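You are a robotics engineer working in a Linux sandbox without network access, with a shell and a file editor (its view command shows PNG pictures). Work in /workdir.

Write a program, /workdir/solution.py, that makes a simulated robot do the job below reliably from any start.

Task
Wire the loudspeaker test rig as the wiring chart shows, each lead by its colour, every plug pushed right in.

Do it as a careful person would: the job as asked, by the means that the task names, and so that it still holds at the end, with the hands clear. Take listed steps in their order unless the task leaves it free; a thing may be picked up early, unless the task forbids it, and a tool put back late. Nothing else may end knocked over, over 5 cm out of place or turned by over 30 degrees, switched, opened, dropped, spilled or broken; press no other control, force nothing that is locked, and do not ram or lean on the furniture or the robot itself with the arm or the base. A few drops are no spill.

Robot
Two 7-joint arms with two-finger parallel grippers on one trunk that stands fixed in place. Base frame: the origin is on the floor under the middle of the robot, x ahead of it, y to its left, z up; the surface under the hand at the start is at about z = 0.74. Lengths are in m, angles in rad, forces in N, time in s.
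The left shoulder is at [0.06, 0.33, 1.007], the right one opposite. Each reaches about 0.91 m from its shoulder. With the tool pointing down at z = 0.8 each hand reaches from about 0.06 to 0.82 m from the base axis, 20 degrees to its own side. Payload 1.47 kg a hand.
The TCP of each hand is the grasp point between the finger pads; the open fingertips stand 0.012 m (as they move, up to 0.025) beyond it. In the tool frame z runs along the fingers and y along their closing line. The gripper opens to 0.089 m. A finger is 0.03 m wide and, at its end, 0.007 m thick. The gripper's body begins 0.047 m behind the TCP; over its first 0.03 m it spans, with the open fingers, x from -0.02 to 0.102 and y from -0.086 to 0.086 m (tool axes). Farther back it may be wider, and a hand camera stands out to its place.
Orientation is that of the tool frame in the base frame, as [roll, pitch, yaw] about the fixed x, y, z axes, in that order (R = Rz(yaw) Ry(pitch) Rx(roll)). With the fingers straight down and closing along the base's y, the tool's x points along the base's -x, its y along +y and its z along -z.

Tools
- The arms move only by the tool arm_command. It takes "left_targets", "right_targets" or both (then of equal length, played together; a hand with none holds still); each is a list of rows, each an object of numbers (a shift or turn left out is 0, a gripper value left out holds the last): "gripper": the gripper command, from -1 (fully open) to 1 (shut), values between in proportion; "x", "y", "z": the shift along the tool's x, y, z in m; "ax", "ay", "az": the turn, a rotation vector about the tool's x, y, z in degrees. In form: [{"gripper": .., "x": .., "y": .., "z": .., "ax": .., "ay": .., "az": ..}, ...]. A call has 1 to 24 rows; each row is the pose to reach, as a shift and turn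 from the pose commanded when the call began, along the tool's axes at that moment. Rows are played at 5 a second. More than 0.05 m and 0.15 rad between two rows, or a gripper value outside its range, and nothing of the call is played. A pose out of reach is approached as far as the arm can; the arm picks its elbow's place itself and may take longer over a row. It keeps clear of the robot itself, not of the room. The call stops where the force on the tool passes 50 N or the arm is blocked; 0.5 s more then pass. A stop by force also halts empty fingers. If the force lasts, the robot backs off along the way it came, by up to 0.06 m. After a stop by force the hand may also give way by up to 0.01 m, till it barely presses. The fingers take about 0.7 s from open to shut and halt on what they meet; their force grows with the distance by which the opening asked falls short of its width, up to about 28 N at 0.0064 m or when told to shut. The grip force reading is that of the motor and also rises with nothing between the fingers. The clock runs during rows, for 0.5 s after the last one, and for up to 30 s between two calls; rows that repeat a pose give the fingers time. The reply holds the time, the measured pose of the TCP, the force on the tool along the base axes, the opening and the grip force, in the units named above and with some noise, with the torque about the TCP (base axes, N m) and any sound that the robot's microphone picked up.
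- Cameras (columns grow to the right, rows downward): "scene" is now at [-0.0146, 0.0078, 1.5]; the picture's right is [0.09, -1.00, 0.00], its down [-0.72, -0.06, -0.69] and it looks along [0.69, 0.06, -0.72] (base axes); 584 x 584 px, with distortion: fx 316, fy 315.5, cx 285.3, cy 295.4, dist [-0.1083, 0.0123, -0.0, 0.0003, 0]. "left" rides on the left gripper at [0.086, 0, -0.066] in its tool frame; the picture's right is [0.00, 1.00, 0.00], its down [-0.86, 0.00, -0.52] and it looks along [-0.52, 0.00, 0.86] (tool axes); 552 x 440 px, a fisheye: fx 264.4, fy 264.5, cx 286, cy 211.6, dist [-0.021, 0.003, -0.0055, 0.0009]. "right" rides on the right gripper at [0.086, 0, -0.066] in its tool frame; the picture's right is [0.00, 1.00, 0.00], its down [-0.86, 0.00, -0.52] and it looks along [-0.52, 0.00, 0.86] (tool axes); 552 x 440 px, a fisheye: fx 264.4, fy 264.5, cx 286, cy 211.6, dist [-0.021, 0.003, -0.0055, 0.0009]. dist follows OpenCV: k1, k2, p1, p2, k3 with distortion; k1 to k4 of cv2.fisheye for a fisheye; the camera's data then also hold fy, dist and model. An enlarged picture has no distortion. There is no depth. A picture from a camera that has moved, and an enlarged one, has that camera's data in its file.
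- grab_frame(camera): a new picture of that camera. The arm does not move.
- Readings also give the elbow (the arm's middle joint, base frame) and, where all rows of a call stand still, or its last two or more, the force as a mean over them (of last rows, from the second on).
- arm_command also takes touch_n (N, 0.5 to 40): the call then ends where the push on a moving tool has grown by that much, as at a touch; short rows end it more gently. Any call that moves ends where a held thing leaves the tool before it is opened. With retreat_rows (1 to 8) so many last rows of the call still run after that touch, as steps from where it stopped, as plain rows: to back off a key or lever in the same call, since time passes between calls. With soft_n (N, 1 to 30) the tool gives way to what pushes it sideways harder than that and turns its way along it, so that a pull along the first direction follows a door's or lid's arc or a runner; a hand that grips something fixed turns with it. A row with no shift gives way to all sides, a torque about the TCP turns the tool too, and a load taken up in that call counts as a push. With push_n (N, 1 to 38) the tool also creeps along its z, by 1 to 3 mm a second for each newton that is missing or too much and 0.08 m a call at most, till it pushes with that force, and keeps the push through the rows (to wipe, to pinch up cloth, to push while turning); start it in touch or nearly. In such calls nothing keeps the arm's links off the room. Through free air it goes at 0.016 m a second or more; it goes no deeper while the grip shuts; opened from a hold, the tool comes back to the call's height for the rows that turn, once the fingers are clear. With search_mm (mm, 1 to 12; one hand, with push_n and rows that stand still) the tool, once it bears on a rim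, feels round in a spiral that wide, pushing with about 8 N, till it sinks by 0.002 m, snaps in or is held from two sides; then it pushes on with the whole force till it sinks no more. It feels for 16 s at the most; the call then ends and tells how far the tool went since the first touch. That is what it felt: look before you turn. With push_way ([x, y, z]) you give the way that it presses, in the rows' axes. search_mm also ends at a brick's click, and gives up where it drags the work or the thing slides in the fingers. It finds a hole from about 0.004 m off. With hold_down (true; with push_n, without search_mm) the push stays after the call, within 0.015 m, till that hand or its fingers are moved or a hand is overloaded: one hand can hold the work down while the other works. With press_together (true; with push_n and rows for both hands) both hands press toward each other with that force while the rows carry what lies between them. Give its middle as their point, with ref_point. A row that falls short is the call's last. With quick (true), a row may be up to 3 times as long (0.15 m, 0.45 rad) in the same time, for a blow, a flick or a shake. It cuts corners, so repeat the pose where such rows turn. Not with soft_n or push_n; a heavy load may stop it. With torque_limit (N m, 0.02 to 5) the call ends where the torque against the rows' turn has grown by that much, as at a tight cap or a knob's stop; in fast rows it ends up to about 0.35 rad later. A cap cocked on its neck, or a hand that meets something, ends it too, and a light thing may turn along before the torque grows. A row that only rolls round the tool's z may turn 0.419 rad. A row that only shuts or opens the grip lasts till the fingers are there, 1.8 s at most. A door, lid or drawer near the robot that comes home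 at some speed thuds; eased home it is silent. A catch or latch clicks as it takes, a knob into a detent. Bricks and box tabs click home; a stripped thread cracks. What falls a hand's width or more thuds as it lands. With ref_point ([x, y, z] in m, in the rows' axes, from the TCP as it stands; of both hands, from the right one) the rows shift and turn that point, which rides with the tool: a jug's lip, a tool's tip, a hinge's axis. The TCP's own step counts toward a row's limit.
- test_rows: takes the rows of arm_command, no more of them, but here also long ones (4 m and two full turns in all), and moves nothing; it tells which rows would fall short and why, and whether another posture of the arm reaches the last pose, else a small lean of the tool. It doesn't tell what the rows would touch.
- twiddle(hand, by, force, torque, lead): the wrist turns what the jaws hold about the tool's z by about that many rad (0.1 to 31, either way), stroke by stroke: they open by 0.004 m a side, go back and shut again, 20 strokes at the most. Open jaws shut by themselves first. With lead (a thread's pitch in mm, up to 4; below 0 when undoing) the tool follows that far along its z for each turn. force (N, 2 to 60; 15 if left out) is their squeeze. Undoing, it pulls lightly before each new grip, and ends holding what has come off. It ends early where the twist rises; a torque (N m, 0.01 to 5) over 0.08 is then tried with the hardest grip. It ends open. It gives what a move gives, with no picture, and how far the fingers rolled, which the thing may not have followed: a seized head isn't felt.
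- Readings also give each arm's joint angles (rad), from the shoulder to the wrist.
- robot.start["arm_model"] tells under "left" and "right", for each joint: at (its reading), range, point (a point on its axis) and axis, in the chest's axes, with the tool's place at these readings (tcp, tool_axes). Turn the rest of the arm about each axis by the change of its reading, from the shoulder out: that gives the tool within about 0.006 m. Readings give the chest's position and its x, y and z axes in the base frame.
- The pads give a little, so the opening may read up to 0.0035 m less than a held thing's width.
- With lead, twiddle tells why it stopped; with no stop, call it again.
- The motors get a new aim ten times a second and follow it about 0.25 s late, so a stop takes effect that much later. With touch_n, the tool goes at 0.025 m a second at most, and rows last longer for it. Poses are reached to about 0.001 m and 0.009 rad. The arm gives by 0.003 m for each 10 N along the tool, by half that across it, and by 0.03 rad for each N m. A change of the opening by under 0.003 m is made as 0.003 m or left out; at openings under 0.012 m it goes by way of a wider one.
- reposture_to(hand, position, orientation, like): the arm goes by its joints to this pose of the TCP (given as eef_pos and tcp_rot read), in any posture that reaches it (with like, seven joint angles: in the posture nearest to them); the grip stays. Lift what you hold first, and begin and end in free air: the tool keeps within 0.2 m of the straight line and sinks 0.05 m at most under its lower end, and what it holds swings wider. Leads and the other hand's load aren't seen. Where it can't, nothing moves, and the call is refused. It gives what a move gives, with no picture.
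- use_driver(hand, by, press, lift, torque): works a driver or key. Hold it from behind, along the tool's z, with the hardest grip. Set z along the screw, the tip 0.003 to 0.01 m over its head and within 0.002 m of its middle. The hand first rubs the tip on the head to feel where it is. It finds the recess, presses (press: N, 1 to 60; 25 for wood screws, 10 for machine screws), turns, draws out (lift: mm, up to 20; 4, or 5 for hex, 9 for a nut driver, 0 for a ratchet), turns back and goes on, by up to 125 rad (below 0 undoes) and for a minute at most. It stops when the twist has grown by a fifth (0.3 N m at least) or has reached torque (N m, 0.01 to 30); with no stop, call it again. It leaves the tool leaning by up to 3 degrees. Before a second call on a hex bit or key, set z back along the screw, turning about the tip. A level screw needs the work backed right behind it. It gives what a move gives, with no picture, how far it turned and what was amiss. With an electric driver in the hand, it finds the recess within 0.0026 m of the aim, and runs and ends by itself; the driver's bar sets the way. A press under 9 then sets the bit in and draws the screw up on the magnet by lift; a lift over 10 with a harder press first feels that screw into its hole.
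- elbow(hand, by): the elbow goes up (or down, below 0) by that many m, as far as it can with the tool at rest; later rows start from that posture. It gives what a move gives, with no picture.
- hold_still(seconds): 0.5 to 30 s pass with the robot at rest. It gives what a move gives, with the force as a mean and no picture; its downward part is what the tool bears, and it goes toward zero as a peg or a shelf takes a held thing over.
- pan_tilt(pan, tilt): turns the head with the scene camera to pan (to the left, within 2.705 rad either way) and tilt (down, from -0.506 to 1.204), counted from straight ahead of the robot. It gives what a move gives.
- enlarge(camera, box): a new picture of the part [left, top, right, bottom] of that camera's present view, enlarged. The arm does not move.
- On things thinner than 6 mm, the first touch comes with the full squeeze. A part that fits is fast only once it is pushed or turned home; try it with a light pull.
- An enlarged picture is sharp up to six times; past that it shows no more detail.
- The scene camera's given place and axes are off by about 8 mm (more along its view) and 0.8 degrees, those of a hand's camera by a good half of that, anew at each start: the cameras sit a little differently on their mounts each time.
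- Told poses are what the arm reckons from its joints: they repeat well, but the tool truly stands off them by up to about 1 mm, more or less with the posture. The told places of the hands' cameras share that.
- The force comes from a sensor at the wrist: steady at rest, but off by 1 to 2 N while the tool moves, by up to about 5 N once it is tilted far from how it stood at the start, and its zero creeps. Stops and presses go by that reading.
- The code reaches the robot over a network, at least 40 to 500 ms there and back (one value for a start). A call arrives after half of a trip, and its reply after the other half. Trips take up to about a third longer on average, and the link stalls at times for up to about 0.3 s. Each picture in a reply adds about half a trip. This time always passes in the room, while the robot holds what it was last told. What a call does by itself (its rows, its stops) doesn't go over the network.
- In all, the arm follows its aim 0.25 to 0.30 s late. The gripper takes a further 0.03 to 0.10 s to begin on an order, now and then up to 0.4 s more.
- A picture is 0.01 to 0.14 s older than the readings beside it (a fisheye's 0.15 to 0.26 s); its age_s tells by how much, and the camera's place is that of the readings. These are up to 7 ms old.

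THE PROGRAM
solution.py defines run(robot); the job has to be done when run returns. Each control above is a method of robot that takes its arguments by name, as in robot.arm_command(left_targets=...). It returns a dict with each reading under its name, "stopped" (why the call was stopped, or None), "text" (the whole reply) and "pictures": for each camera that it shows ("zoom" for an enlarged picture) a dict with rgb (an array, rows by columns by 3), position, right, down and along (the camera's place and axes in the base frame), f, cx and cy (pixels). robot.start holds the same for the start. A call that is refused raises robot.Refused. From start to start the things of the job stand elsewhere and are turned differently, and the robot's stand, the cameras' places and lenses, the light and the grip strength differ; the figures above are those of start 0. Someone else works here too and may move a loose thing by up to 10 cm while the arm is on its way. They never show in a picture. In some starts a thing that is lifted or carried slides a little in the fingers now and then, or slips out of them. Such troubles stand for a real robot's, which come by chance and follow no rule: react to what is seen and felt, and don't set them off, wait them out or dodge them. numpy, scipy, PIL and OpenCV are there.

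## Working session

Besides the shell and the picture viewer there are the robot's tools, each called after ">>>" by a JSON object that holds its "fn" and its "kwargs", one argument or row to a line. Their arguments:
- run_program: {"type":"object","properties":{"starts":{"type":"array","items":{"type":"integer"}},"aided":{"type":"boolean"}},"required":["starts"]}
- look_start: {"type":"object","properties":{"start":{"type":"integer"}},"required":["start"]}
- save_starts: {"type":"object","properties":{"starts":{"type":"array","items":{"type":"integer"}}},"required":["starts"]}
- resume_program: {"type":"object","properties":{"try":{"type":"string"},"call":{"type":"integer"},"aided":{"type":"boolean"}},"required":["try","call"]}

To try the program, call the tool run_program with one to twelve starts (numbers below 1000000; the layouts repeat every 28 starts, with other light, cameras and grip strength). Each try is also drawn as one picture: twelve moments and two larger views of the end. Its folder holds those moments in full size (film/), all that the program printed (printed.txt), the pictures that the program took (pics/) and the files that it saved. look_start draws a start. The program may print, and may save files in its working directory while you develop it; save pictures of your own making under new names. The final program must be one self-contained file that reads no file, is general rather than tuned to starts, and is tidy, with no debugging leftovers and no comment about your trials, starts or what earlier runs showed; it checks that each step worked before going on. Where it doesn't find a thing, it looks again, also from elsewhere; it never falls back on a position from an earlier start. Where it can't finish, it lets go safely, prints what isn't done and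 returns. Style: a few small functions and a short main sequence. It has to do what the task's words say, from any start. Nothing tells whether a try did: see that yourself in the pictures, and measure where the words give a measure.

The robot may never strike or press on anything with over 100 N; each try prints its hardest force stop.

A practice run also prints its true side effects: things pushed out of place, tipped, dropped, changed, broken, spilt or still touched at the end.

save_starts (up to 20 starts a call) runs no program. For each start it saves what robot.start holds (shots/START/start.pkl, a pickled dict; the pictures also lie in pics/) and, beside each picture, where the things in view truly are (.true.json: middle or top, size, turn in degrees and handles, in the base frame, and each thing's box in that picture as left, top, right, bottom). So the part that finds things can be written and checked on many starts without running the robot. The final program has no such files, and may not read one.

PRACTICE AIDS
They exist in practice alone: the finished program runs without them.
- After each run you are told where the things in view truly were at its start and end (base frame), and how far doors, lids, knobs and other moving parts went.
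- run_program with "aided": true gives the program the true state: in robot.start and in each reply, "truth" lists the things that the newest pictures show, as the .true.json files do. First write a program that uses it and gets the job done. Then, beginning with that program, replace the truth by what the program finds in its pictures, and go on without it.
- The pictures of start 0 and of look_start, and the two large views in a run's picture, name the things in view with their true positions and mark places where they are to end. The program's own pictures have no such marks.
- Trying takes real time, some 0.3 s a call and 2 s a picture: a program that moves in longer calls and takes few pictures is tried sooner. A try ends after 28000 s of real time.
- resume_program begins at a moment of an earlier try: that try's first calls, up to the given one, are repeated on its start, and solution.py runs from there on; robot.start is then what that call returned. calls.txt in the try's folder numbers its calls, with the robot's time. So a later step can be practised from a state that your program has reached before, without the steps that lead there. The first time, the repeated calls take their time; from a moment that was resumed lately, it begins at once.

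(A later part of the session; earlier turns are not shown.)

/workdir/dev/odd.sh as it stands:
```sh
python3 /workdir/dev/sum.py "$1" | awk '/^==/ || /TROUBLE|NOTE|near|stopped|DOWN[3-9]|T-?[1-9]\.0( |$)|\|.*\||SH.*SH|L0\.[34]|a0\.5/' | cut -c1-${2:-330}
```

```bash
cd /workdir/dev; cat src/60_choose.py
```

```text
# ---------------------------------------------------------------- choosing the next plug and its way

Job = namedtuple('Job', 'colour plug socket roll facing tow mate', defaults=[None])
Mate = namedtuple('Mate', 'place socket')  # where a first plug drags the lead's other one to, and where that belongs
Way = namedtuple('Way', 'home aside above grasp lifted towed halfway gate seat away risen end')


def nominal_hold(kind):
    """How a plug is meant to lie in the tool frame."""
    axis, below = np.array([-np.cos(LEAN), 0, np.sin(LEAN)]), np.array([np.sin(LEAN), 0, np.cos(LEAN)])
    return Plug([FINGER_HALF, 0, FINGER_END] + 0.033 * axis - (kind.radius - 0.0008) * below, axis)


def grasp_pose(kind, plug, roll):
    tilt = np.arcsin(-plug.axis[..., 2]) - LEAN
    return pose_with(nominal_hold(kind).front, plug.front, heading_of(-plug.axis), tilt, roll)


def seat_pose(hold, socket, heading):
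    """The pose at which a plug held like this is upright and right in."""
    return pose_with(hold.front, socket, heading, np.arccos(hold.axis[2]))


def wiring_way(rig, job, heading, bend):
    """From home down to a plug, with it into its socket, and home again."""
    kind, home = KINDS[job.colour], rig.home + [0, 0, 0, job.facing, 0, 0]
    grasp = grasp_pose(kind, job.plug, job.roll)
    seat = seat_pose(nominal_hold(kind), rig.sockets[job.socket], home[3] + heading)
    back, above = -level(seat[3]), shifted(grasp, 0.07 * UP)
    side = level(grasp[3] + np.pi / 2)
    aside = shifted(above, 0.06 * side * np.sign(side @ (rig.home - grasp)[:3]) + 0.03 * UP)
    towed = shifted(above, job.tow)
    gate = shifted(seat, (kind.pin + 0.03) * UP + 0.035 * back)
    halfway = np.r_[0.43 * (towed[:3] + gate[:3]) + 0.14 * rig.home[:3] - 0.008 * UP, seat[3] + bend, 0.3, 0]
    away = shifted(seat, 0.045 * back + 0.03 * UP)
    risen = np.r_[away[:3] + 0.04 * back + 0.08 * UP, away[3], 0.6, 0]
    if job.facing:  # the hand has to cross the row of plugs
        halfway[:3], gate = seat[:3] + 0.12 * UP - 0.05 * back, shifted(seat, 0.1 * UP + 0.01 * back)
        risen[2] = rig.home[2]
    return Way(home, aside, above, grasp, above, towed, halfway, gate, seat, away, risen, home)


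def wiring_ways(rig, job):
    """The ways on which a job may be done, and how likely each is to loop the cord round the socket's outer side."""
    headings, bends = np.array(list(product(np.radians(np.arange(-45, 61, 15)), (-0.5, 0.3)))).T
    costs = 0.3 * np.abs(headings) + 0.8 * (bends < 0) * (job.plug.axis @ rig.axes[:, 1] > 0.7)
    if job.mate and not job.facing:  # the cord falls to that side of the hand on which the other plug lies
        inner = np.sign(job.mate.socket - job.socket) * level(rig.heading + headings + bends / 2)
        costs += 40 * np.clip(0.065 - inner @ (job.mate.place - rig.sockets[job.socket]), 0, 0.1)
    return [wiring_way(rig, job, *choice) for choice in zip(headings, bends)], costs


def survey(arm, rig, u, tilt):
    """Pictures of the table and the boxes from a pose near home, to which the hand comes back."""
    if tilt:
        pose = rig.pose(u, 0.08, 0.23, 0, tilt)
        set_out(arm, rig, [[rig.home, pose]])
        arm.move(pose)
    front, back = (-0.16, 0.16) if tilt else (0.02, 0.33)
    pictures = [arm.look(rig.at([[u, front, -0.04], [u + 0.26, back, -0.04]]), 0) for u in (-0.09, 0.12, 0.33)]
    dump('survey', pictures=pictures, origin=rig.origin, heading=rig.heading)  # DEV
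    if tilt:
        arm.move(rig.home)
    return pictures


def loose_plugs(pictures, rig, colour, count, known=()):
    """Up to `count` plugs that lie behind the boxes, or else on them or before them."""
    found = list(known)
    for v, w, depth in (0.205, -0.038, 0.3), (0.008, 0.008, 0.1), (-0.095, -0.038, 0.1):
        if len(found) < count:
            for score, plug in peaks(*spot_plugs(pictures, colour, rig.at([0.245, v, w]), rig.axes, (0.68, depth)), 0.5):
                taken = [other.front for other in found] + [rig.sockets[i] for i in rig.filled]
                taken += [place for seen_as, place in rig.mistaken if seen_as == colour]
                if all(np.linalg.norm((plug.front - place)[:2]) > 0.014 for place in taken):
                    found.append(plug)
                    log('  found', colour, round(float(score), 2), (rig.local(plug.front) * 1000).round()[:2], round(np.degrees(heading_of(plug.axis) - rig.heading)))  # DEV
    return found[:count]


class Table:
    """A map of the leads that lie behind the boxes, with one cell to the millimetre."""
    CORNER, SIZE = np.array([-90, 50]), np.array([680, 300])

    def __init__(self, pictures, rig, plugs):
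        self.rig, self.plugs = rig, plugs
        spans = (np.arange(first, first + size) / 1000 for first, size in zip(self.CORNER, self.SIZE))
        grid = plane(rig.at([0, 0, 0.003 - RIG_HEIGHT]), *rig.axes.T[:2], *spans)
        self.leads, self.covered = {}, {}
        for colour, own in plugs.items():
            seen = np.uint8(np.max([sample(features(p, colour)[..., 0], project(p, grid)) for p in pictures], 0) > 0.4)
            for plug in own:
                self.draw(seen, plug, KINDS[colour].pin, -0.045, 1, 7)
            for other in plugs.keys() - {colour}:
                for plug in plugs[other]:
                    self.draw(seen, plug, KINDS[other].pin, 0, 0, 3)
            pieces = cv2.connectedComponents(seen)[1]
            ends = {self.read(pieces, plug.front - 0.014 * plug.axis) for plug in own}
            self.leads[colour], self.covered[colour] = np.isin(pieces, list(ends - {0})), len(ends) > 1
        self.room = {colour: self.room_round(colour) for colour in plugs}

    def cell(self, points):
        return np.clip(np.rint(self.rig.local(points)[..., :2] * 1000).astype(int) - self.CORNER, 0, self.SIZE - 1)

    def read(self, image, points):
        return image[tuple(self.cell(points).T[::-1])]

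    def draw(self, image, plug, first, last, value, width):
        cv2.line(image, *self.cell(plug.front + np.outer([first, last], plug.axis)).tolist(), value, width)

    def room_round(self, colour):
        """For each cell, how far the nearest other lead or the end of the free table is."""
        others = np.ones(self.SIZE[::-1])
        others[10:250, 15:610] = 0
        others += sum(lead for other, lead in self.leads.items() if other != colour)
        return cv2.distanceTransform(np.uint8(others == 0), cv2.DIST_L2, 3).clip(0, 100) / 1000


def trailed(hold, poses, places):
    """Where a lead's other plug is dragged to while the held one goes through these poses; for many ways at once."""
    for leg in zip(poses, poses[1:]):
        for pose in between(*leg, 0.03, 0.4):
            anchors = pose[:, :3] + tool_axes(pose) @ (hold.front - STIFF_END * hold.axis)
            leash = np.sqrt(np.clip(LEASH ** 2 - (anchors[:, 2:] - places[:, 2:]) ** 2, 0, None))
            reach = (places - anchors) * [1, 1, 0]
            places = places - unit(reach) * np.clip(np.linalg.norm(reach, axis=1, keepdims=True) - leash, 0, None)
    return places


def awkwardness(arm, rig, kind, plugs, roll=0.0):
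    """How hard it would be to take each of these plugs."""
    grasps = grasp_pose(kind, plugs, roll)
    near = [nearness(arm, rig, *arm.chain.reach(poses))[:, 5:].max(1) for poses in (grasps, shifted(grasps, 0.07 * UP))]
    return np.max(near, 0).clip(0, 5) + 80 * np.clip(-0.035 - rig.local(plugs.front)[:, 0], 0, None)


def best_roll(arm, rig, kind, plug, most):
    """The roll at which the hand best reaches a plug and keeps clear of things; a rolled hand takes it less deep."""
    rolls, plugs = np.linspace(-most, most, 9), Plug(*(np.tile(part, (9, 1)) for part in plug))
    return rolls[(awkwardness(arm, rig, kind, plugs, rolls) + 0.6 * np.abs(rolls) / most).argmin()]


def towings(arm, rig, job, other, its_socket, table):
    """The job with the tows that best leave the lead's other plug where it can be taken, each with its cost."""
    kind, along, socket = KINDS[job.colour], unit(job.plug.axis * [1, 1, 0]), rig.sockets[job.socket]
    tows = np.array(list(product(np.arange(-0.08, 0.21, 0.04), (0, 0.04, 0.08, 0.14), (0, 0.08, 0.14, 0.2))))
    jobs = [job._replace(tow=tow) for tow in tows @ [along, rig.axes[:, 1], UP]]
    ways = Way(*np.array([joined(rig.home, wiring_way(rig, job, 0, 0))[1:] for job in jobs]).swapaxes(0, 1))
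    poses = [ways.lifted, ways.towed, ways.halfway, ways.gate, shifted(ways.seat, (kind.pin + 0.022) * UP)]
    places = trailed(nominal_hold(kind), poses, np.tile(other.front, (len(jobs), 1)))
    outward, moved = (places - socket) * [1, 1, 0], np.linalg.norm(places - other.front, axis=1, keepdims=True)
    slack = np.clip(0.25 - np.linalg.norm(outward, axis=1, keepdims=True), 0, None)
    outcomes = [places + slack * other.axis, places + 0.1 * moved * other.axis + 0.01 * unit(outward),
                places - 0.1 * moved * rig.axes[:, 1]]
    costs = 3 * np.linalg.norm(tows, axis=1) + 15 * slack[:, 0] + 3 * (outward @ other.axis < 0)
    costs += sum(awkwardness(arm, rig, kind, Plug(place, unit(outward))) for place in outcomes)
    costs += 80 * np.clip(0.025 - table.read(table.room[job.colour], places), 0, None)
    costs += 20 * (nearness(arm, rig, *arm.chain.reach(ways.towed))[:, 5:].max(1) > 1)
    NOW.setdefault('trail', {}).update({id(jobs[k].tow): (rig.local(places[k]) * 1000).round()[:2] for k in range(len(jobs))})  # DEV
    return [(costs[k], jobs[k]._replace(mate=Mate(places[k], its_socket))) for k in np.argsort(costs)[:3]]


def finger_room(table, colour, plugs):
    """How much room the fingers have beside each of these plugs."""
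    return np.min([table.read(table.room[colour], plugs.front + along * plugs.axis + aside * np.cross(UP, plugs.axis))
                   for along, aside in product((-0.008, -0.02, -0.032), (-0.013, 0.013))], 0)


def better_place(arm, rig, table, job):
    """The shift that would leave a job's plug where the fingers have room and the arm reaches it well."""
    steps = np.arange(-0.09, 0.091, 0.015)
    shifts = np.array(list(product(steps, steps, [0])))
    plugs, size = Plug(job.plug.front + shifts, np.tile(job.plug.axis, (len(shifts), 1))), np.linalg.norm(shifts, axis=1)
    costs = awkwardness(arm, rig, KINDS[job.colour], plugs) - 100 * finger_room(table, job.colour, plugs).clip(0, 0.018)
    return shifts[(costs + 10 * size + 9 * (size < 0.01)).argmin()]


def possible_jobs(arm, rig, table, colour, sockets, failed):
    """The jobs that a lead offers, with their costs: half-done leads first, then those on top and in front."""
    plugs = sorted(table.plugs[colour], key=lambda plug: rig.local(plug.front)[0])
    fronts = np.reshape([plug.front for plug in plugs], (-1, 3))
    rolls = [best_roll(arm, rig, KINDS[colour], plug, 0.12) for plug in plugs]
    facings = (0,) if rig.local(arm.chain.points[0])[1] > 0 else (0, np.pi)
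    for (k, plug), (n, socket), facing in product(enumerate(plugs), enumerate(sockets), facings):
        job = Job(colour, plug, socket, rolls[k], facing, np.zeros(3))
        cost = 8 * table.covered[colour] + (len(sockets) - 1) * (10 + 100 * np.mean(rig.local(fronts)[:, 1]))
        cost += 500 * max(0, 0.007 - finger_room(table, colour, plug)) + 5 * abs(job.roll) + 0.5 * facing
        cost += sum(3 + 2 * (other.socket == socket) for other in failed if other.colour == colour)
        if len(plugs) < 2:
            beyond = np.clip(rig.local(plug.front)[0] - SOCKET_U[socket] + 0.03, 0, 0.1)
            inward = -beyond * abs(plug.axis @ rig.axes[:, 1]) * rig.axes[:, 0]
            for share in 1, 0.5, 0:
                yield cost + 10 * (len(sockets) - 1) + 2 * (1 - share), job._replace(tow=inward + share * ARCH * UP)
        else:  # a lead whose ends change sides loops down over the sockets beside it
            for more, towed in towings(arm, rig, job, plugs[1 - k], sockets[1 - n], table):
                yield cost + 4 * (k != n) + more, towed


def look_round(arm, rig, empty):
    """The table with a loose plug for each empty socket, looked for from further places where one is missing."""
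    plugs, views = {colour: [] for colour in empty}, []
    for u, tilt in (0, 0), (0.16, 0.4), (0.34, 0.4):
        if any(len(found) < len(empty[colour]) for colour, found in plugs.items()):
            views.append(survey(arm, rig, u, tilt))
            plugs = {colour: loose_plugs(views[-1], rig, colour, len(empty[colour]), found)
                     for colour, found in plugs.items()}
    if not any(plugs.values()):
        rig.mistaken.clear()
        raise Trouble('no loose plug was found')
    return Table(views[0], rig, plugs)


def choose(arm, rig, jobs, costs):
    """The best job for which the arm has a way; the arm takes up a posture for it."""
    log('  jobs', [(round(float(c), 1), j.colour[0], round(rig.local(j.plug.front)[0] * 1000), j.socket, round(float(j.roll), 2), 'R' * bool(j.facing)) for c, j in zip(costs[:12], jobs)])  # DEV
    for leeway, first, facing in product((1, 1.5), range(0, len(jobs), 6), (0, np.pi)):
        options = [(job, way, cost + more) for job, cost in zip(jobs[first:first + 6], costs[first:])
                   if job.facing == facing for way, more in zip(*wiring_ways(rig, job))]
        with suppress(Trouble):
            if options:
                some, ways, totals = zip(*options)
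                return some[set_out(arm, rig, ways, np.array(totals), leeway=leeway)]
    raise Hemmed('no plug lay within reach')
```

```bash
cd /workdir/dev; cat src/70_work.py
```

```text
# ---------------------------------------------------------------- wiring

# Ways for a held plug's pin to get a cord off a socket, in millimetres along the hand's heading, across it and up:
# strokes just clear of the lid, and lifts that let the plug's own cord swing aside.
CLEARINGS = [[(0, 0, 0), (-35, 0, 0), (25, 0, 0), (0, 0, 0)], [(0, 0, 80)], [(12, 0, 0), (-30, 0, 0)],
             [(0, 0, 0), (0, 14, 0), (0, -14, 0)], [(-12, 0, 0), (25, 0, 0)], [(0, 0, 110)]]


def locate(arm, rig, job):
    """Look at a plug closely from two places; gives it as it truly lies."""
    colour, guess = job.colour, job.plug
    way, middle = wiring_way(rig, job, 0, 0), guess.front - guess.axis * BARREL / 2
    pictures, window = [], middle + 0.045 * np.array(list(product((-1, 1), (-1, 1), (0,))))
    for pose in way.aside, way.above:
        arm.move(pose)
        pictures.append(arm.look(window, 0))
    found = [peak for height in (0.007, 0.015, 0.024, 0.036, 0.053) for peak in peaks(
        *spot_plugs(pictures, colour, np.r_[middle[:2], rig.origin[2] - RIG_HEIGHT + height], np.eye(3), (0.06, 0.06)), 0.1)[:1]]
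    found = [plug for _, plug in sorted(found, key=lambda peak: -peak[0])[:2]] + [guess]
    score, plug = max((fit_plug(pictures, colour, plug) for plug in found), key=lambda fit: fit[0])
    log('  located', round(score, 2), rig.local(plug.front) * 1000 + [0, 0, 46], 'head', round(np.degrees(heading_of(plug.axis) - rig.heading)), 'dip', round(np.degrees(np.arcsin(-plug.axis[2]))), 'moved', (plug.front - guess.front) * 1000)  # DEV
    dump('locate', pictures=pictures, colour=colour, plug=plug, guess=guess, origin=rig.origin, heading=rig.heading)  # DEV
    if score < 0.38:
        rig.mistaken.append((colour, guess.front))
        raise Trouble(f'the {colour} plug is not where it seemed to be')
    sight = plug.front - np.mean([picture['position'] for picture in pictures], 0)
    for ground in rig.origin[2] - RIG_HEIGHT, rig.origin[2]:
        height = plug.front[2] - ground - KINDS[colour].radius
        if abs(height) < 0.0035:  # it rests there
            axis = plug.axis if abs(plug.axis[2]) > 0.1 else level(heading_of(plug.axis))
            plug = Plug(plug.front - height * sight / sight[2], axis)
    return plug


def straddle(arm, kind, grasp):
    """Lower the fingers on both sides of a plug, spreading them against what is in the way; tells if they got down."""
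    gap = 2 * kind.radius + 0.009
    arm.grip(gap)
    arm.move(shifted(grasp, 0.03 * UP), shifted(grasp, 0.012 * UP), step=0.02)
    for tries in range(3):
        if tries:
            arm.grip(gap + 0.016)
            arm.shift(0.008 * UP)
            arm.grip(gap - 0.002)
        touched = arm.feel((grasp[2] - 0.003 - arm.pose[2]) * UP, 4)
        log('  down', touched, 'high', round((arm.pose[2] - grasp[2]) * 1000, 1), arm.read('force'))  # DEV
        if arm.pose[2] < grasp[2] + 0.0015 + 0.01 * abs(grasp[5]):
            return True
    return False


def pick(arm, job):
    """Take the job's plug by its barrel; gives how it lies in the tool frame."""
    kind, plug = KINDS[job.colour], job.plug
    if not straddle(arm, kind, grasp_pose(kind, plug, job.roll)):
        raise Hemmed(f'something lay in the way beside the {job.colour} plug')
    arm.grip(0)
    log('  gripped', arm.read('finger_gap'), arm.read('finger_force'), arm.read('force'))  # DEV
    if not holding(arm, kind):
        raise Trouble(f'the fingers did not close on the {job.colour} plug')
    return Plug((plug.front - arm.pose[:3]) @ arm.axes * [1, 0, 1], unit(plug.axis @ arm.axes * [1, 0, 1]))


def pull_clear(arm, rig, job, shift):
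    """Take a plug as well as it can be taken and lay it down by so much aside; tells whether the arm had a way."""
    kind, options = KINDS[job.colour], []
    over = np.r_[(job.plug.front[:2] + rig.home[:2]) / 2, rig.home[2]]
    over = np.r_[over, heading_of(over - arm.chain.points[0]), 0, 0]
    for roll, along, way_round, tilt in product(np.arange(-0.3, 0.31, 0.1), (0.012, 0), (1, -1), (0, -0.2, 0.2)):
        middle, axis = job.plug.front + (along - BARREL / 2) * job.plug.axis, way_round * job.plug.axis
        grasp = grasp_pose(kind, Plug(middle + axis * BARREL / 2, unit(axis + tilt * UP)), roll)
        way = [over] + [shifted(grasp, by) for by in (0.06 * UP, 0 * UP, shift + 0.02 * UP, shift + 0.08 * UP)]
        options.append((way, 4 * abs(roll) + 3 * abs(tilt) - 20 * along))
    ways, costs = zip(*options)
    try:
        _, above, grasp, _, _ = ways[set_out(arm, rig, ways, np.array(costs), leeway=1.3)]
    except Trouble:
        return False
    with suppress(Trouble):
        arm.move(above)
        straddle(arm, kind, grasp)
        arm.grip(0)
        log('  pull clear', arm.side, arm.read('finger_gap'), (shift @ rig.axes * 1000).round(), grasp[4:].round(2))  # DEV
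        if arm.read('finger_gap') > 0.008:
            arm.move(shifted(arm.pose, 0.02 * UP), shifted(arm.pose, shift + 0.02 * UP), step=0.015)
            arm.feel(-0.022 * UP, 4)
    arm.grip(2 * kind.radius + 0.009)
    return True


def make_room(arm, rig, table, jobs):
    """Pull the first of these jobs' plugs that the arm can get at to a better place."""
    go_home(arm, rig)
    for job in {id(job.plug): job for job in jobs}.values():
        if pull_clear(arm, rig, job, better_place(arm, rig, table, job)):
            return


def holding(arm, kind):
    return -0.003 < arm.read('finger_gap') - 2 * kind.radius < 0.0015


def put_back(arm, kind, way):
    """Lay the held plug down where it was taken, by the way it came."""
    if 0.003 < arm.read('finger_gap') < 0.017 and np.linalg.norm((arm.pose - way.grasp)[:3]) > 0.01:
        back = np.array([way.gate, way.halfway, way.towed, way.lifted])
        back = back[np.linalg.norm(wrap(back - arm.pose) * [1, 1, 1, 0.1, 0.1, 0.1], axis=1).argmin():]
        with suppress(Trouble):
            arm.shift(UP * max(0, back[0, 2] - arm.pose[2]), step=0.01)
            arm.move(*back, shifted(way.grasp, 0.025 * UP), step=0.03)
        arm.feel((way.grasp[2] - arm.pose[2]) * UP, 4)
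    arm.grip(2 * kind.radius + 0.009)


def aim(arm, rig, job, hold, heading):
    """Look at the held plug over its socket; gives how it is held, and the socket's place if that is seen clear."""
    kind, place = KINDS[job.colour], rig.sockets[job.socket]
    aside = 0.5 * arm.mount_error[0] * level(heading - np.pi / 2)  # so that the camera sees it between the fingers
    arm.move(shifted(seat_pose(hold, place, heading), (kind.pin + 0.022) * UP + aside), step=0.02)
    picture = arm.look([arm.at(hold.front - 0.04 * hold.axis), place], 16)
    score, seen = fit_held(arm, picture, job.colour, hold)
    ring = find_socket(picture, place, 0.002, 0.006, 0.0002)
    log('  aim', round(score, 2), (seen.front * 1000).round(1), 'lean', round(np.degrees(np.arcsin(seen.axis[2])), 1), 'moved', ((seen.front - hold.front) * 1000).round(1), 'ring', round(float(NOW['ring']), 2), None if ring is None else ((ring - place) * 1000).round(1)[:2], arm.read('finger_gap'))  # DEV
    dump('aim', pictures=[picture], colour=job.colour, hold=hold, seen=seen, tcp=arm.pose[:3], axes=arm.axes, socket=place, ring=ring)  # DEV
    if score < 0.55 or not holding(arm, kind):
        raise Trouble(f'the {job.colour} plug has slipped in the fingers')
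    return seen, None if crossed(picture, rig, job.socket, arm.at(seen.front)) else ring


def aim_clear(arm, rig, job, hold, heading):
    """Aim; while a cord lies over the socket, try one way after the other to get it off, and aim again."""
    hold, place = aim(arm, rig, job, hold, heading)
    for way in CLEARINGS:
        if place is None:
            log('NOTE sweep')  # DEV
            low = seat_pose(hold, rig.sockets[job.socket] + (KINDS[job.colour].pin + 0.0018) * UP, heading)[:3]
            for point in low + np.array(way) / 1000 @ turn(heading * UP).T:
                arm.feel(point - arm.pose[:3], 4)
            arm.shift(0.02 * UP)
            hold, place = aim(arm, rig, job, hold, heading)
    if place is None and job.socket not in rig.obscured:
        rig.obscured.append(job.socket)
        raise Trouble(f'a cord lies over socket {job.socket + 1}')
    return hold, rig.sockets[job.socket] if place is None else place


def approach(arm, kind, hold, place, heading):
    """Lead the pin to the hole along the line of sight, on which its place is least sure; gives the force at rest."""
    tip = hold.front + (kind.pin - 0.6 * kind.pin_radius) * hold.axis
    pose = pose_with(tip, place, heading, np.arccos(hold.axis[2]))
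    sight = tool_axes(pose) @ unit(tip - CAMERA_AT)
    arm.move(shifted(pose, -0.009 * sight), step=0.01)
    rest = arm.read('force')
    for along in np.arange(-0.004, 0.0061, 0.002):
        arm.nudge(place + along * sight - arm.at(tip))
        log('   sight', round(along * 1000), ((arm.at(tip) - place - along * sight) * 1000).round(1), (arm.read('force') - rest).round(1))  # DEV
        if np.linalg.norm(arm.read('force') - rest) > 1.2:
            break
    return rest


def press(arm, rest, lowest, most):
    """Push down in steps, giving way sideways, and ease off; gives the height and the force that were reached."""
    asked = arm.pose[:3]
    for _ in range(20):
        force = arm.read('force') - rest
        if arm.pose[2] < lowest or force[2] > most:
            break
        step = force * [0.0005, 0.0005, 0] - np.clip((most - force[2]) / 4000, 0.003, 0.005) * UP
        asked = asked + step
        if arm.nudge(step):
            asked = arm.pose[:3]
            break
        NOW['snap'] |= 'snap' in str(arm.reading.get('heard'))  # DEV
        log('   press', round((arm.pose[2] - lowest) * 1000, 1), (arm.read('force') - rest).round(1), arm.reading.get('heard'))  # DEV
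    NOW['force'] = force.round(1)  # DEV
    height = arm.pose[2]
    log('   lead', ((arm.pose[:3] - asked) * 1000).round(1))  # DEV
    arm.nudge(0.9 * (arm.pose[:3] - asked))
    log('   eased', (arm.read('force') - rest).round(1))  # DEV
    for _ in range(3):
        if np.linalg.norm(arm.read('force') - rest) > 7:
            arm.nudge(0.0003 * (arm.read('force') - rest))
            log('   eased', (arm.read('force') - rest).round(1))  # DEV
    return height, force[2]


def insert(arm, rig, job, hold, heading):
    """Push the held plug into its socket as far as it goes easily and let go; gives the place of its front."""
    kind = KINDS[job.colour]
    for _ in range(3):
        hold, place = aim_clear(arm, rig, job, hold, heading)
        rest = approach(arm, kind, hold, place, heading)
        seated, touched = seat_pose(hold, place, heading)[2], arm.pose[2]
        NOW['snap'] = False  # DEV
        reached, _ = press(arm, rest, seated + 0.002, 11)
        proud = reached - seated
        log('  enter touch', round((seated + kind.pin - touched) * 1000, 1), 'depth', round((kind.pin - proud) * 1000, 1), NOW['snap'], NOW['force'])  # DEV
        if not holding(arm, kind) or kind.pin - proud + touched - reached > 0.0065:
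            arm.grip(CLEAR_GAP)
            return place + max(proud, 0) * UP
        dump('rim', pictures=[arm.look([arm.at(hold.front - 0.04 * hold.axis), place], 16)], colour=job.colour, hold=hold, seen=hold, tcp=arm.pose[:3], axes=arm.axes, socket=place, ring=place)  # DEV
        arm.shift(0.015 * UP, step=0.005)
    raise Trouble(f'the {job.colour} plug did not enter its socket')


def push_home(arm, rig, job, front, heading, most):
    """Take a standing plug by its relief and push firmly on the barrel's end; gives how proud it then stands."""
    kind = KINDS[job.colour]
    hold = nominal_hold(kind)
    hold = Plug(hold.front + (BARREL - 0.003) * hold.axis - [0, 0, 0.0065], hold.axis)
    for lift in np.arange(0.003, kind.pin + 0.005, 0.006):
        pose = seat_pose(hold, front + lift * UP, heading)
        arm.move(pose, gap=CLEAR_GAP, step=0.015)
        if np.linalg.norm((arm.pose - pose)[:3]) > 0.001:
            arm.move(pose)
        rest = arm.read('force')
        arm.grip(0)
        log('   relief', round(lift * 1000), arm.read('finger_gap'), (arm.read('force') - rest).round(1))  # DEV
        if arm.read('finger_gap') < 0.0095:
            break
        arm.grip(CLEAR_GAP)
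    seated, gap = seat_pose(hold, np.r_[front[:2], rig.origin[2]], heading)[2], arm.read('finger_gap')
    NOW['snap'] = False  # DEV
    reached, force = press(arm, rest, seated - 0.007, most) if gap > 0.0045 else (seated, 0)
    log('  shoulder', NOW['snap'], gap, round((reached - seated) * 1000, 1), NOW['force'] * bool(force))  # DEV
    arm.grip(CLEAR_GAP)
    return reached - seated if force > 20 else None


def make_fast(arm, rig, job, front, way):
    """Push a plug home until it both feels and looks right in; tells whether it does, or None if it is gone."""
    place = np.r_[front[:2], rig.origin[2]]
    for most in 32, 34, 38, 38:
        felt = push_home(arm, rig, job, front, way.seat[3], most)
        arm.move(way.away, step=0.02)
        picture = arm.look([place, place + 0.05 * UP], 16)
        if felt is None and find_socket(picture, place, 0.002, 0.0075, 0.0002) is not None:
            return None
        seen = standing(picture, job.colour, place)
        log('  truth', [round(t['centre'][2] * 1000 - (798 if KINDS[job.colour].pin < 0.02 else 790), 1) for t in NOW['truth'] or [] if t['name'].startswith(job.colour + ' plug') and np.linalg.norm((t['centre'] - front)[:2]) < 0.015])  # DEV
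        if felt is not None and felt < 0.002 and seen < 0.0015:
            return True
        front = place + (max(seen, 0) - 0.002) * UP
    return False


def plug_in(arm, rig, job):
    """Take the job's plug to its socket and push it home."""
    kind, job = KINDS[job.colour], job._replace(plug=locate(arm, rig, job))
    ways, costs = wiring_ways(rig, job)
    try:
        way = ways[set_out(arm, rig, [way[2:] for way in ways], costs, reluctance=3, leeway=1.7)]
    except Trouble as trouble:
        raise Hemmed(str(trouble))
    log('  way heading', round(np.degrees(way.seat[3] - rig.home[3])), 'bend', round(way.halfway[3] - way.seat[3], 1))  # DEV
    try:
        hold = pick(arm, job)
        arm.move(way.lifted, way.towed, way.halfway, way.gate, step=0.03)
        front = insert(arm, rig, job, hold, way.seat[3])
    except Trouble as trouble:
        log('NOTE', trouble, arm.read('finger_gap'))  # DEV
        put_back(arm, kind, way)
        raise
    fast = make_fast(arm, rig, job, front, way)
    if fast is not None:
        rig.filled[job.socket] = fast
    arm.move(way.risen, way.end)
    if not fast:
        raise Trouble(f'the {job.colour} plug is not right in its socket')


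def wire(arm, rig, wiring):
    """Plug in one plug after the other, until all are in or too much has gone wrong."""
    failed, troubles = [], 0
    while len(rig.filled) < len(SOCKET_U) and troubles < 12:
        empty, jobs = {colour: sorted(set(pair) - set(rig.filled)) for colour, pair in wiring.items()}, []
        try:
            table = look_round(arm, rig, {colour: sockets for colour, sockets in empty.items() if sockets})
            offers = [offer for colour in table.plugs
                      for offer in possible_jobs(arm, rig, table, colour, empty[colour], failed)]
            costs, jobs = zip(*sorted(offers, key=lambda offer: offer[0]))
            jobs = [job := choose(arm, rig, jobs, costs)]
            log('>>', job.colour, (rig.local(job.plug.front) * 1000).round()[:2], 'socket', job.socket, 'REV' * bool(job.facing), 'roll%.2f' % job.roll if job.roll else '', 'tow', (job.tow @ rig.axes * 1000).round(), 'trail', NOW.get('trail', {}).get(id(job.tow)) if len(empty[job.colour]) > 1 else '')  # DEV
            plug_in(arm, rig, job)
        except Trouble as trouble:
            log('TROUBLE', trouble)  # DEV
            failed, troubles = failed + list(jobs[:1]), troubles + 1
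            if isinstance(trouble, Hemmed):
                make_room(arm, rig, table, jobs)
        go_home(arm, rig)


def run(robot):
    robot = Spy(robot)  # DEV
    NOW['near'] = lambda arm: nearness(arm, rig, arm.read('joint angles')[None]).max().round(1)  # DEV
    left, right, done = Arm(robot, 'left'), Arm(robot, 'right'), {}
    try:
        rig = find_rig(robot)
        arm, idle = (right, left) if rig.heading < -0.4 else (left, right)
        done = rig.filled
        park(idle, rig)
        go_home(arm, rig)
        calibrate(arm, rig)
        wiring = read_chart(arm, rig)
        log(wiring, 'STATE', arm.side, arm.mount_error.tolist(), arm.cast.tolist(), rig.origin.tolist(), rig.heading, rig.chart[0].tolist())  # DEV
        wire(arm, rig, wiring)
    except Trouble as trouble:
        print(f'Stopped: {trouble}.')
        log('TROUBLE', trouble)  # DEV
    missing = [str(socket + 1) for socket in range(len(SOCKET_U)) if not done.get(socket)]
    print(f'Not done: no plug is right in at socket {", ".join(missing)}.' if missing else 'All plugs are in.')
    log('END', sorted(k for k in rig.filled if rig.filled[k]))  # DEV
    for u in 0.12, 0.33:  # DEV
        with suppress(Trouble):  # DEV
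            set_out(arm, rig, [[rig.home, rig.pose(u, 0.17, 0.14, 0, 0.9)]]); arm.move(rig.pose(u, 0.17, 0.14, 0, 0.9))  # DEV
            dump('end', pictures=[arm.look(rig.at([[u - 0.15, 0, 0], [u + 0.15, 0, 0.12]]), 0)]); arm.move(rig.home)  # DEV
```

```bash
cd /workdir/dev; sh odd.sh '075*' 420
```

```text
== 075_start224
#67 green [301 145] s5 REV tow [-55 0 100] L0.59 h33 d1 H195 | a0.69 l11.7 r0.82 #80 NOTE sweep | a0.72 l12.3 r0.77 #87 NOTE sweep | a0.68 l12.4 r0.67 #91 NOTE sweep | a0.73 l12.3 r0.76 #96 NOTE sweep | a0.73 l12.3 r0.71 #102 NOTE sweep | a0.73 l12.6 r0.85 #107 NOTE sweep | a0.73 l12.5 r0.72 #111 NOTE a cord lies over socket 6 0.012 #116 TROUBLE a cord lies over socket 6
#124 green [303 145] s5 REV tow [-56 0 100] L0.65 h36 d2 H195 | a0.68 l12.7 r0.79 #137 NOTE sweep | a0.7 l13.2 r0.59 #144 NOTE sweep | a0.7 l13.4 r0.6 #148 NOTE sweep | a0.7 l13.3 r0.92 #153 NOTE sweep | a0.71 l13.3 r0.92 #159 NOTE sweep | a0.69 l13.3 r0.84 #164 NOTE sweep | a0.7 l13.3 r0.85 e2.1/11.4F SHT0.3/36.1 S2.2/0.44 T0.0 SHF0.3/38.4 S2.4/0.38 T0.0 SHF0.2/38.5 S1.4/0.37 T0.0
#268 white [273 137] s2 REV tow [-56 0 100] L0.67 h32 d1 H210 | a0.62 l12.9 r0.72 #281 NOTE sweep | a0.65 l12.9 r0.79 #288 NOTE sweep | a0.65 l15.4 r0.78 #292 NOTE sweep | a0.61 l16.0 r0.82 #297 NOTE sweep | a0.61 l15.6 r0.72 #303 NOTE sweep | a0.61 l5.7 r0.8 #308 NOTE sweep | a0.64 l18.7 r0.77 #312 NOTE a cord lies over socket 3 0.012 #317 TROUBLE a cord lies over socket 3
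#325 white [275 137] s2 REV tow [-56 0 100] L0.63 h33 d0 H210 DOWN1.2 | a0.62 l13.9 r0.72 #338 NOTE sweep | a0.66 l13.9 r0.84 #345 NOTE sweep | a0.66 l14.4 r0.84 #349 NOTE sweep | a0.65 l14.2 r0.81 #354 NOTE sweep | a0.66 l14.2 r0.69 #360 NOTE sweep | a0.67 l14.2 r0.71 #365 NOTE sweep | a0.65 l14.1 r0.91 e1.3/1.5F | a0.66 l13.8 r0.82 #380 NOTE sweep | a0.67 l13.8 r0.79 #387 NOTE sweep | a0.66 l13.9 r0.69 #391 NOTE sw
#474 white [275 140] s2 REV tow [-20 0 100] L0.71 h16 d1 H210 | a0.54 l10.0 r0.85 #487 NOTE the white plug has slipped in the fingers 0.012 #492 TROUBLE the white plug has slipped in the fingers
#499 white [277 140] s2 REV tow [-20 0 100] L0.68 h12 d-1 H210 | a0.63 l12.7 r0.76 #512 NOTE sweep | a0.69 l12.6 r0.78 #519 NOTE sweep | a0.64 l12.7 r0.78 #523 NOTE sweep | a0.67 l12.7 r0.8 #528 NOTE sweep | a0.68 l12.9 r0.79 #534 NOTE sweep | a0.66 l13.0 r0.77 #539 NOTE sweep | a0.66 l13.2 r0.63 e-0.4/-0.0F | a0.65 l13.0 r0.69 #555 NOTE sweep | a0.66 l13.0 r0.78 #562 NOTE sweep | a0.66 l12.8 r0.74 #566 NOTE sweep | 
#696 red [43 179] s8 REV tow [-40 0 0]>[405 177] L0.66 h180 d0 H180 | a0.75 l10.7 r0.9 #708 NOTE sweep | a0.67 l23.6 r0.92 e1.1/8.7F SHT0.4/32.9 S-0.8/0.6 T0.0
#749 red [461 174] s11 REV roll-006 tow [-5 0 50] L0.47 h-4 d-2 H180 DOWN8.9 DOWN8.8 DOWN8.6 #765 NOTE something lay in the way beside the red plug 0.0208 #766 TROUBLE something lay in the way beside the red plug pull clear right 0.014 [-11. -11. 0.] [-
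#876 yellow [381 185] s9 tow [-8 0 100] #877(near 1.0 dq 0.03) L0.67 h48 d-2 H45 DOWN1.7 DOWN1.4 | a0.74 l11.9 r0.89 e1.7/12.3F SHT1.0/35.5 S-0.4/0.68 T0.0
#1066 purple [385 217] s6 roll012 tow [-83 0 100] L0.63 h58 d-2 H30 DOWN2.9 DOWN3.1 DOWN3.0 #1082 NOTE something lay in the way beside the purple plug 0.0184 #1083 TROUBLE something lay in the way beside the purple plug pull clear right 0.012 [-74. 32. 0.] [-0
#1102 purple [306 255] s6 tow [-68 0 100] L0.53 h84 d-1 H30 DOWN5.3 DOWN5.4 DOWN5.3 #1118 NOTE something lay in the way beside the purple plug 0.0192 #1119 TROUBLE something lay in the way beside the purple plug pull clear right 0.012 [11. -11. 0.] [-0
#1138 purple [318 245] s6 tow [-80 0 100] L0.59 h83 d-3 H30 DOWN8.3 DOWN8.7 DOWN8.5 #1154 NOTE something lay in the way beside the purple plug 0.0192 #1155 TROUBLE something lay in the way beside the purple plug pull clear right 0.012 [11. -11. 0.] [-0
#1174 purple [328 233] s6 tow [-90 0 100] L0.53 h83 d-3 H30 DOWN8.4 DOWN8.4 DOWN8.5 #1190 NOTE something lay in the way beside the purple plug 0.0192 #1191 TROUBLE something lay in the way beside the purple plug pull clear right 0.012 [11. -11. 0.] [-0
== 075_start226
== 075_start229
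 #2(near 3.7 dq 0.0)
#246 red [403 181] s11 tow [0 0 100] L0.64 h58 d9 H15 | a0.74 l11.6 r0.89 e3.0/16.8F #290 {'stopped': 'stopped in row 2 (left hand): the arm was blocked; the commanded pose is now the me SHT-0.8/31.2 S-1.0/0.73 T0.0
== 075_start242
#165 white [259 161] s2 REV tow [-71 0 100] L0.6 h46 d2 H210 #176(near 0.1 dq 0.45) | a0.57 l19.2 r0.93 e-1.1/-0.4F | a0.62 l10.0 r0.85 e2.5/9.2F SHT0.1/36.7 S1.2/0.7 T0.0
#513 purple [21 267] s4 tow [-160 0 140]>[192 267] L0.46 h181 d0 H15 | a0.73 l11.6 r0.94 e5.8/12.6F R9 SHT0.4/32.6 S-0.6/0.56 T
== 075_start243
#28 green [-19 97] s1 tow [-40 80 140]>[265 118] L0.7 h-180 d0 H-15 | a0.78 l12.7 r0.89 e2.8/9.1F SHT2.2/32.3 S-0.2/0.7 T0.0 SHF-0.5/34.8 S0.0/0.71 T0.0
== 075_start244
#70 white [246 130] s2 tow [-38 0 100] L0.68 h18 d8 H-15 | a0.71 l12.0 r0.34 #82 NOTE sweep | a0.71 l11.9 r0.84 e0.5/13.5T SHF-1.1/33.2 S-0.6/0.71 T0.0
#117 green [511 134] s5 tow [-39 132 200]>[249 142] L0.56 h8 d-4 H-30 DOWN8.2 DOWN8.2 DOWN8.4 #133 NOTE something lay in the way beside the green plug 0.0187 #134 TROUBLE something lay in the way beside the green plug pull clear left 0.012 [-15. 0. 0.] [-0.2
#254 yellow [21 207] s3>[350 168] L0.67 h-180 d-1 H-15 | a0.77 l13.1 r0.51 #266 NOTE sweep | a0.77 l13.0 r0.32 #273 NOTE sweep | a0.77 l13.0 r0.82 e1.7/10.5F SHT-1.5/37.2 S-0.6/0.58 T0.0
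#305 yellow [340 164] s9 tow [0 0 100] L0.68 h69 d17 H15 | a0.75 l13.1 r0.5 #318 NOTE sweep | a0.76 l12.9 r0.83 e0.5/8.2F SHT-1.4/35.1 S-0.8/0.71 T0.0
#540 purple [37 269] s4>[347 207] L0.64 h-180 d0 H-15 | a0.77 l12.7 r0.34 #552 NOTE sweep | a0.79 l12.6 r0.77 e4.2/10.8F SHT-1.3/37.2 S-0.2/0.73 T
== 075_start245
 #3(near 3.3 dq 0.0)
== 075_start246
#161 green [145 137] s1 tow [-56 0 100] L0.63 h145 d18 H-30 | a0.79 l11.8 r0.95 e0.9/13.2T SHF2.6/33.8 S-0.2/0.56 T0.0 SHF-0.9/37.3 S-0.4/0.67 T0.0
#213 red [489 185] s11>[235 127] L0.7 h1 d1 H30 | a0.76 l12.6 r0.96 e3.2/16.9F #257 {'stopped': 'stopped in row 2 (left hand): the arm was blocked; the commanded pose is now the me SHT3.3/32. S-0.2/0.73 T0.0 #272 {'stopped': 'stopped in row 2 (left hand): the arm was blocked; the commanded pose is now the me SHF-0.8/29.4 S-0.6/0.74 T0.0
#374 yellow [337 185] s9 tow [0 0 100] L0.65 h36 d-3 H15 | a0.71 l15.9 r0.88 e-0.0/8.9F SHT2.9/32.4 S0.2/0.66 T0.0 SHF-1.3/37.3 S-0.4/0.66 T0.0
#438 purple [431 267] s6 tow [-40 0 0]>[93 214] L0.63 h0 d0 H15 | a0.78 l13.0 r0.89 e-0.3/7.2F SHT2.1/33.2 S0.0/0.76 T SHF-1.1/36.1 S0.4/0.75 T
#493 purple [104 251] s4 tow [0 0 100] L0.61 h102 d17 H-15 | a0.78 l9.9 r0.93 e0.7/7.4F SHT3.0/32.2 S0.0/0.75 T SHF-0.9/39.1 S0.2/0.69 T
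== 075_start247
#375 blue [414 215] s10 tow [-11 0 100] L0.72 h98 d0 H15 | a0.8 l12.4 r0.93 e0.7/17.9F SHF1.1/33.4 S3.4/0.81 T4.0 SHT1.0/35.3 S4.0/0.74 T4.0 SHF0.6/40. S3.6/0.73 T4.0 SHF0.3/40.4 S3.4/0.6 T4.0 #470 TROUBLE the blue plug is not right in its socket
#474 purple [21 267] s4>[344 210] L0.67 h180 d0 H-15 | a0.77 l13.3 r0.91 e0.6/7.3F SHT2.2/32.6 S0.4/0.57 T SHF-1.1/38.2 S0.2/0.73 T
#526 purple [364 212] s6 tow [-92 0 100] L0.65 h63 d0 H0 | a0.79 l13.2 r0.93 e0.4/13.4T SHF-1.2/36.7 S-0.6/0.74 T #571 TROUBLE no plug lay within reach DOWN2.9 pull clear left 0.014 [-45. 15. 0.] [-0.
#586 red [471 217] s11 roll006 tow [-34 0 100] L0.68 h89 d7 H15 | a0.81 l12.7 r0.88 #599 NOTE sweep | a0.79 l12.6 r0.93 e1.9/19.6F SHT-1.3/33.2 S0.0/0.76 T0.0 #641 END [0, 1, 2, 3, 4, 5, 6, 7, 8, 9, 11]
== 075_start248
#252 red [407 181] s11 tow [0 0 100] L0.66 h53 d3 H15 | a0.78 l14.3 r0.93 e2.9/20.0F #297 {'stopped': 'stopped in row 2 (left hand): the arm was blocked; the commanded pose is now the me SHT-1.8/31.7 S-0.6/0.64 T0.0
== 075_start250
#384 blue [43 237] s7>[432 229] L0.7 h-179 d-1 H0 | a0.83 l12.2 r0.92 e2.6/16.6F SHT2.7/32.5 S-0.2/0.74 T0.0 SHF-1.1/36.6 S-0.6/0.75 T0.0
#495 purple [-13 267] s4>[327 224] L0.69 h-179 d-1 H-15 | a0.77 l13.5 r0.89 e1.2/7.8F SHT3.8/33.3 S0.8/0.55 T SHF-1.2/40.1 S0.2/0.75 T
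== 075_start251
```

```bash
cd /workdir/dev; cat t11.py; python3 sum.py '075_start224' | cut -c1-300 | head -8; grep -n "c[0-9]*\] *aim" ../runs/075_start224/log.txt | head -20 | cut -c1-150
```

```text
from t4 import *
import sys
# usage: cols scale run:tag:t0:t1 ...
ims=[]
for a in sys.argv[3:]:
    r,tag,t0,t1=a.split(':')
    for f in files(f'{r}/d*_{tag}.pkl'):
        d=load(f)
        if not float(t0)<=(d['t'] or -1)<=float(t1): continue
        for p in d['pictures'][-1:] if tag!='survey' else d['pictures']:
            im=np.uint8(255*(p['rgb']/255)**0.75)
            if 'seen' in d: s=d['seen']; draw(p,d['colour'],Plug(d['tcp']+d['axes']@s['front'],d['axes']@s['axis']),im)
            if 'plug' in d: draw(p,d['colour'],Plug(**d['plug']),im)
            if 'height' in d: draw(p,d['colour'],Plug(d['socket']+d['height']*UP,-UP),im)
            cv2.putText(im,r[4:]+' '+f.split('/')[-1][5:-4]+' %.0f'%d['t'],(5,25),0,0.8,(255,255,0),2); ims.append(im)
cam.save('../view/a.png',mont(ims,int(sys.argv[1]),float(sys.argv[2])))
== 075_start224

#27 green [61 111] s1 tow [-120 80 80]>[281 121] L0.63 h180 d0 H45 | a0.8 l12.4 r0.94 e1.8/9.9F SHT1.1/35.6 S0.2/0.72 T0.0
#67 green [301 145] s5 REV tow [-55 0 100] L0.59 h33 d1 H195 | a0.69 l11.7 r0.82 #80 NOTE sweep | a0.72 l12.3 r0.77 #87 NOTE sweep | a0.68 l12.4 r0.67 #91 NOTE sweep | a0.73 l12.3 r0.76 #96 NOTE sweep | a0.73 l12.3 r0.71 #102 NOTE sweep | a0.73 l12.6 r0.85 #107 NOTE sweep | a0.73 l12.5 r0.72 #111 NO
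#124 green [303 145] s5 REV tow [-56 0 100] L0.65 h36 d2 H195 | a0.68 l12.7 r0.79 #137 NOTE sweep | a0.7 l13.2 r0.59 #144 NOTE sweep | a0.7 l13.4 r0.6 #148 NOTE sweep | a0.7 l13.3 r0.92 #153 NOTE sweep | a0.71 l13.3 r0.92 #159 NOTE sweep | a0.69 l13.3 r0.84 #164 NOTE sweep | a0.7 l13.3 r0.85 e2.1/11
#223 white [45 149] s0 tow [-120 80 0]>[241 132] L0.71 h179 d1 H60 DOWN2.3 DOWN1.2 | a0.74 l12.4 r0.89 e3.1/10.0F SHT1.2/35.7 S-1.0/0.69 T0.0
#268 white [273 137] s2 REV tow [-56 0 100] L0.67 h32 d1 H210 | a0.62 l12.9 r0.72 #281 NOTE sweep | a0.65 l12.9 r0.79 #288 NOTE sweep | a0.65 l15.4 r0.78 #292 NOTE sweep | a0.61 l16.0 r0.82 #297 NOTE sweep | a0.61 l15.6 r0.72 #303 NOTE sweep | a0.61 l5.7 r0.8 #308 NOTE sweep | a0.64 l18.7 r0.77 #312
#325 white [275 137] s2 REV tow [-56 0 100] L0.63 h33 d0 H210 DOWN1.2 | a0.62 l13.9 r0.72 #338 NOTE sweep | a0.66 l13.9 r0.84 #345 NOTE sweep | a0.66 l14.4 r0.84 #349 NOTE sweep | a0.65 l14.2 r0.81 #354 NOTE sweep | a0.66 l14.2 r0.69 #360 NOTE sweep | a0.67 l14.2 r0.71 #365 NOTE sweep | a0.65 l14.1 
61:[83.7 #39 c27]   aim 0.8 [-19.4  -0.1  28.2] lean 12.4 moved [-1.9 -0.1  0.2] ring 0.94 [1.2 0.4] 0.012
117:[149.8 #80 c39]   aim 0.69 [-21.9  -1.2  27.9] lean 11.7 moved [-3.1 -1.2  0.3] ring 0.82 None 0.012
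121:[165.0 #87 c40]   aim 0.72 [-22.3  -1.4  28.1] lean 12.3 moved [-0.3 -0.2  0.3] ring 0.77 None 0.012
125:[172.9 #91 c40]   aim 0.68 [-21.9  -1.5  28.1] lean 12.4 moved [ 0.4 -0.1 -0. ] ring 0.67 None 0.012
129:[181.8 #96 c41]   aim 0.73 [-21.8  -1.6  28. ] lean 12.3 moved [ 0.1 -0.1 -0.1] ring 0.76 None 0.012
133:[190.8 #102 c42]   aim 0.73 [-21.7  -1.7  28. ] lean 12.3 moved [ 0.1 -0.1 -0. ] ring 0.71 None 0.012
137:[199.2 #107 c42]   aim 0.73 [-21.8  -1.1  28.2] lean 12.6 moved [-0.1  0.6  0.1] ring 0.85 None 0.012
141:[208.1 #111 c43]   aim 0.73 [-21.9  -1.4  28.1] lean 12.5 moved [-0.2 -0.3 -0. ] ring 0.72 None 0.012
180:[270.6 #137 c54]   aim 0.68 [-22.5  -1.   28.8] lean 12.7 moved [-4.7 -1.   1. ] ring 0.79 None 0.012
184:[285.4 #144 c55]   aim 0.7 [-22.1  -1.5  28.9] lean 13.2 moved [ 0.4 -0.4  0.1] ring 0.59 None 0.012
188:[293.4 #148 c56]   aim 0.7 [-22.3  -1.7  29. ] lean 13.4 moved [-0.1 -0.2  0.1] ring 0.6 None 0.0116
192:[302.2 #153 c56]   aim 0.7 [-22.1  -1.2  28.9] lean 13.3 moved [ 0.1  0.4 -0.1] ring 0.92 None 0.0116
196:[311.1 #159 c57]   aim 0.71 [-22.4  -1.5  28.9] lean 13.3 moved [-0.3 -0.3  0.1] ring 0.92 None 0.0116
200:[319.6 #164 c57]   aim 0.69 [-22.4  -1.4  29. ] lean 13.3 moved [-0.   0.1  0. ] ring 0.84 None 0.0116
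204:[328.7 #168 c58]   aim 0.7 [-22.5  -1.5  29. ] lean 13.3 moved [-0.1 -0.1  0. ] ring 0.85 None 0.0116
292:[425.6 #240 c70]   aim 0.74 [-19.6  -0.   28.2] lean 12.4 moved [-1.4 -0.   0.1] ring 0.89 [1.7 0.8] 0.012
346:[489.4 #281 c80]   aim 0.62 [-19.7  -1.7  27.6] lean 12.9 moved [-1.3 -1.7  0.2] ring 0.72 None 0.012
350:[504.1 #288 c81]   aim 0.65 [-20.4  -1.6  27.7] lean 12.9 moved [-0.7  0.2  0.2] ring 0.79 None 0.012
354:[512.2 #292 c81]   aim 0.65 [-20.6  -2.   28.7] lean 15.4 moved [-0.3 -0.4  1. ] ring 0.78 None 0.012
358:[520.8 #297 c82]   aim 0.61 [-20.2  -2.2  28.8] lean 16.0 moved [ 0.4 -0.2  0.1] ring 0.82 None 0.012
```

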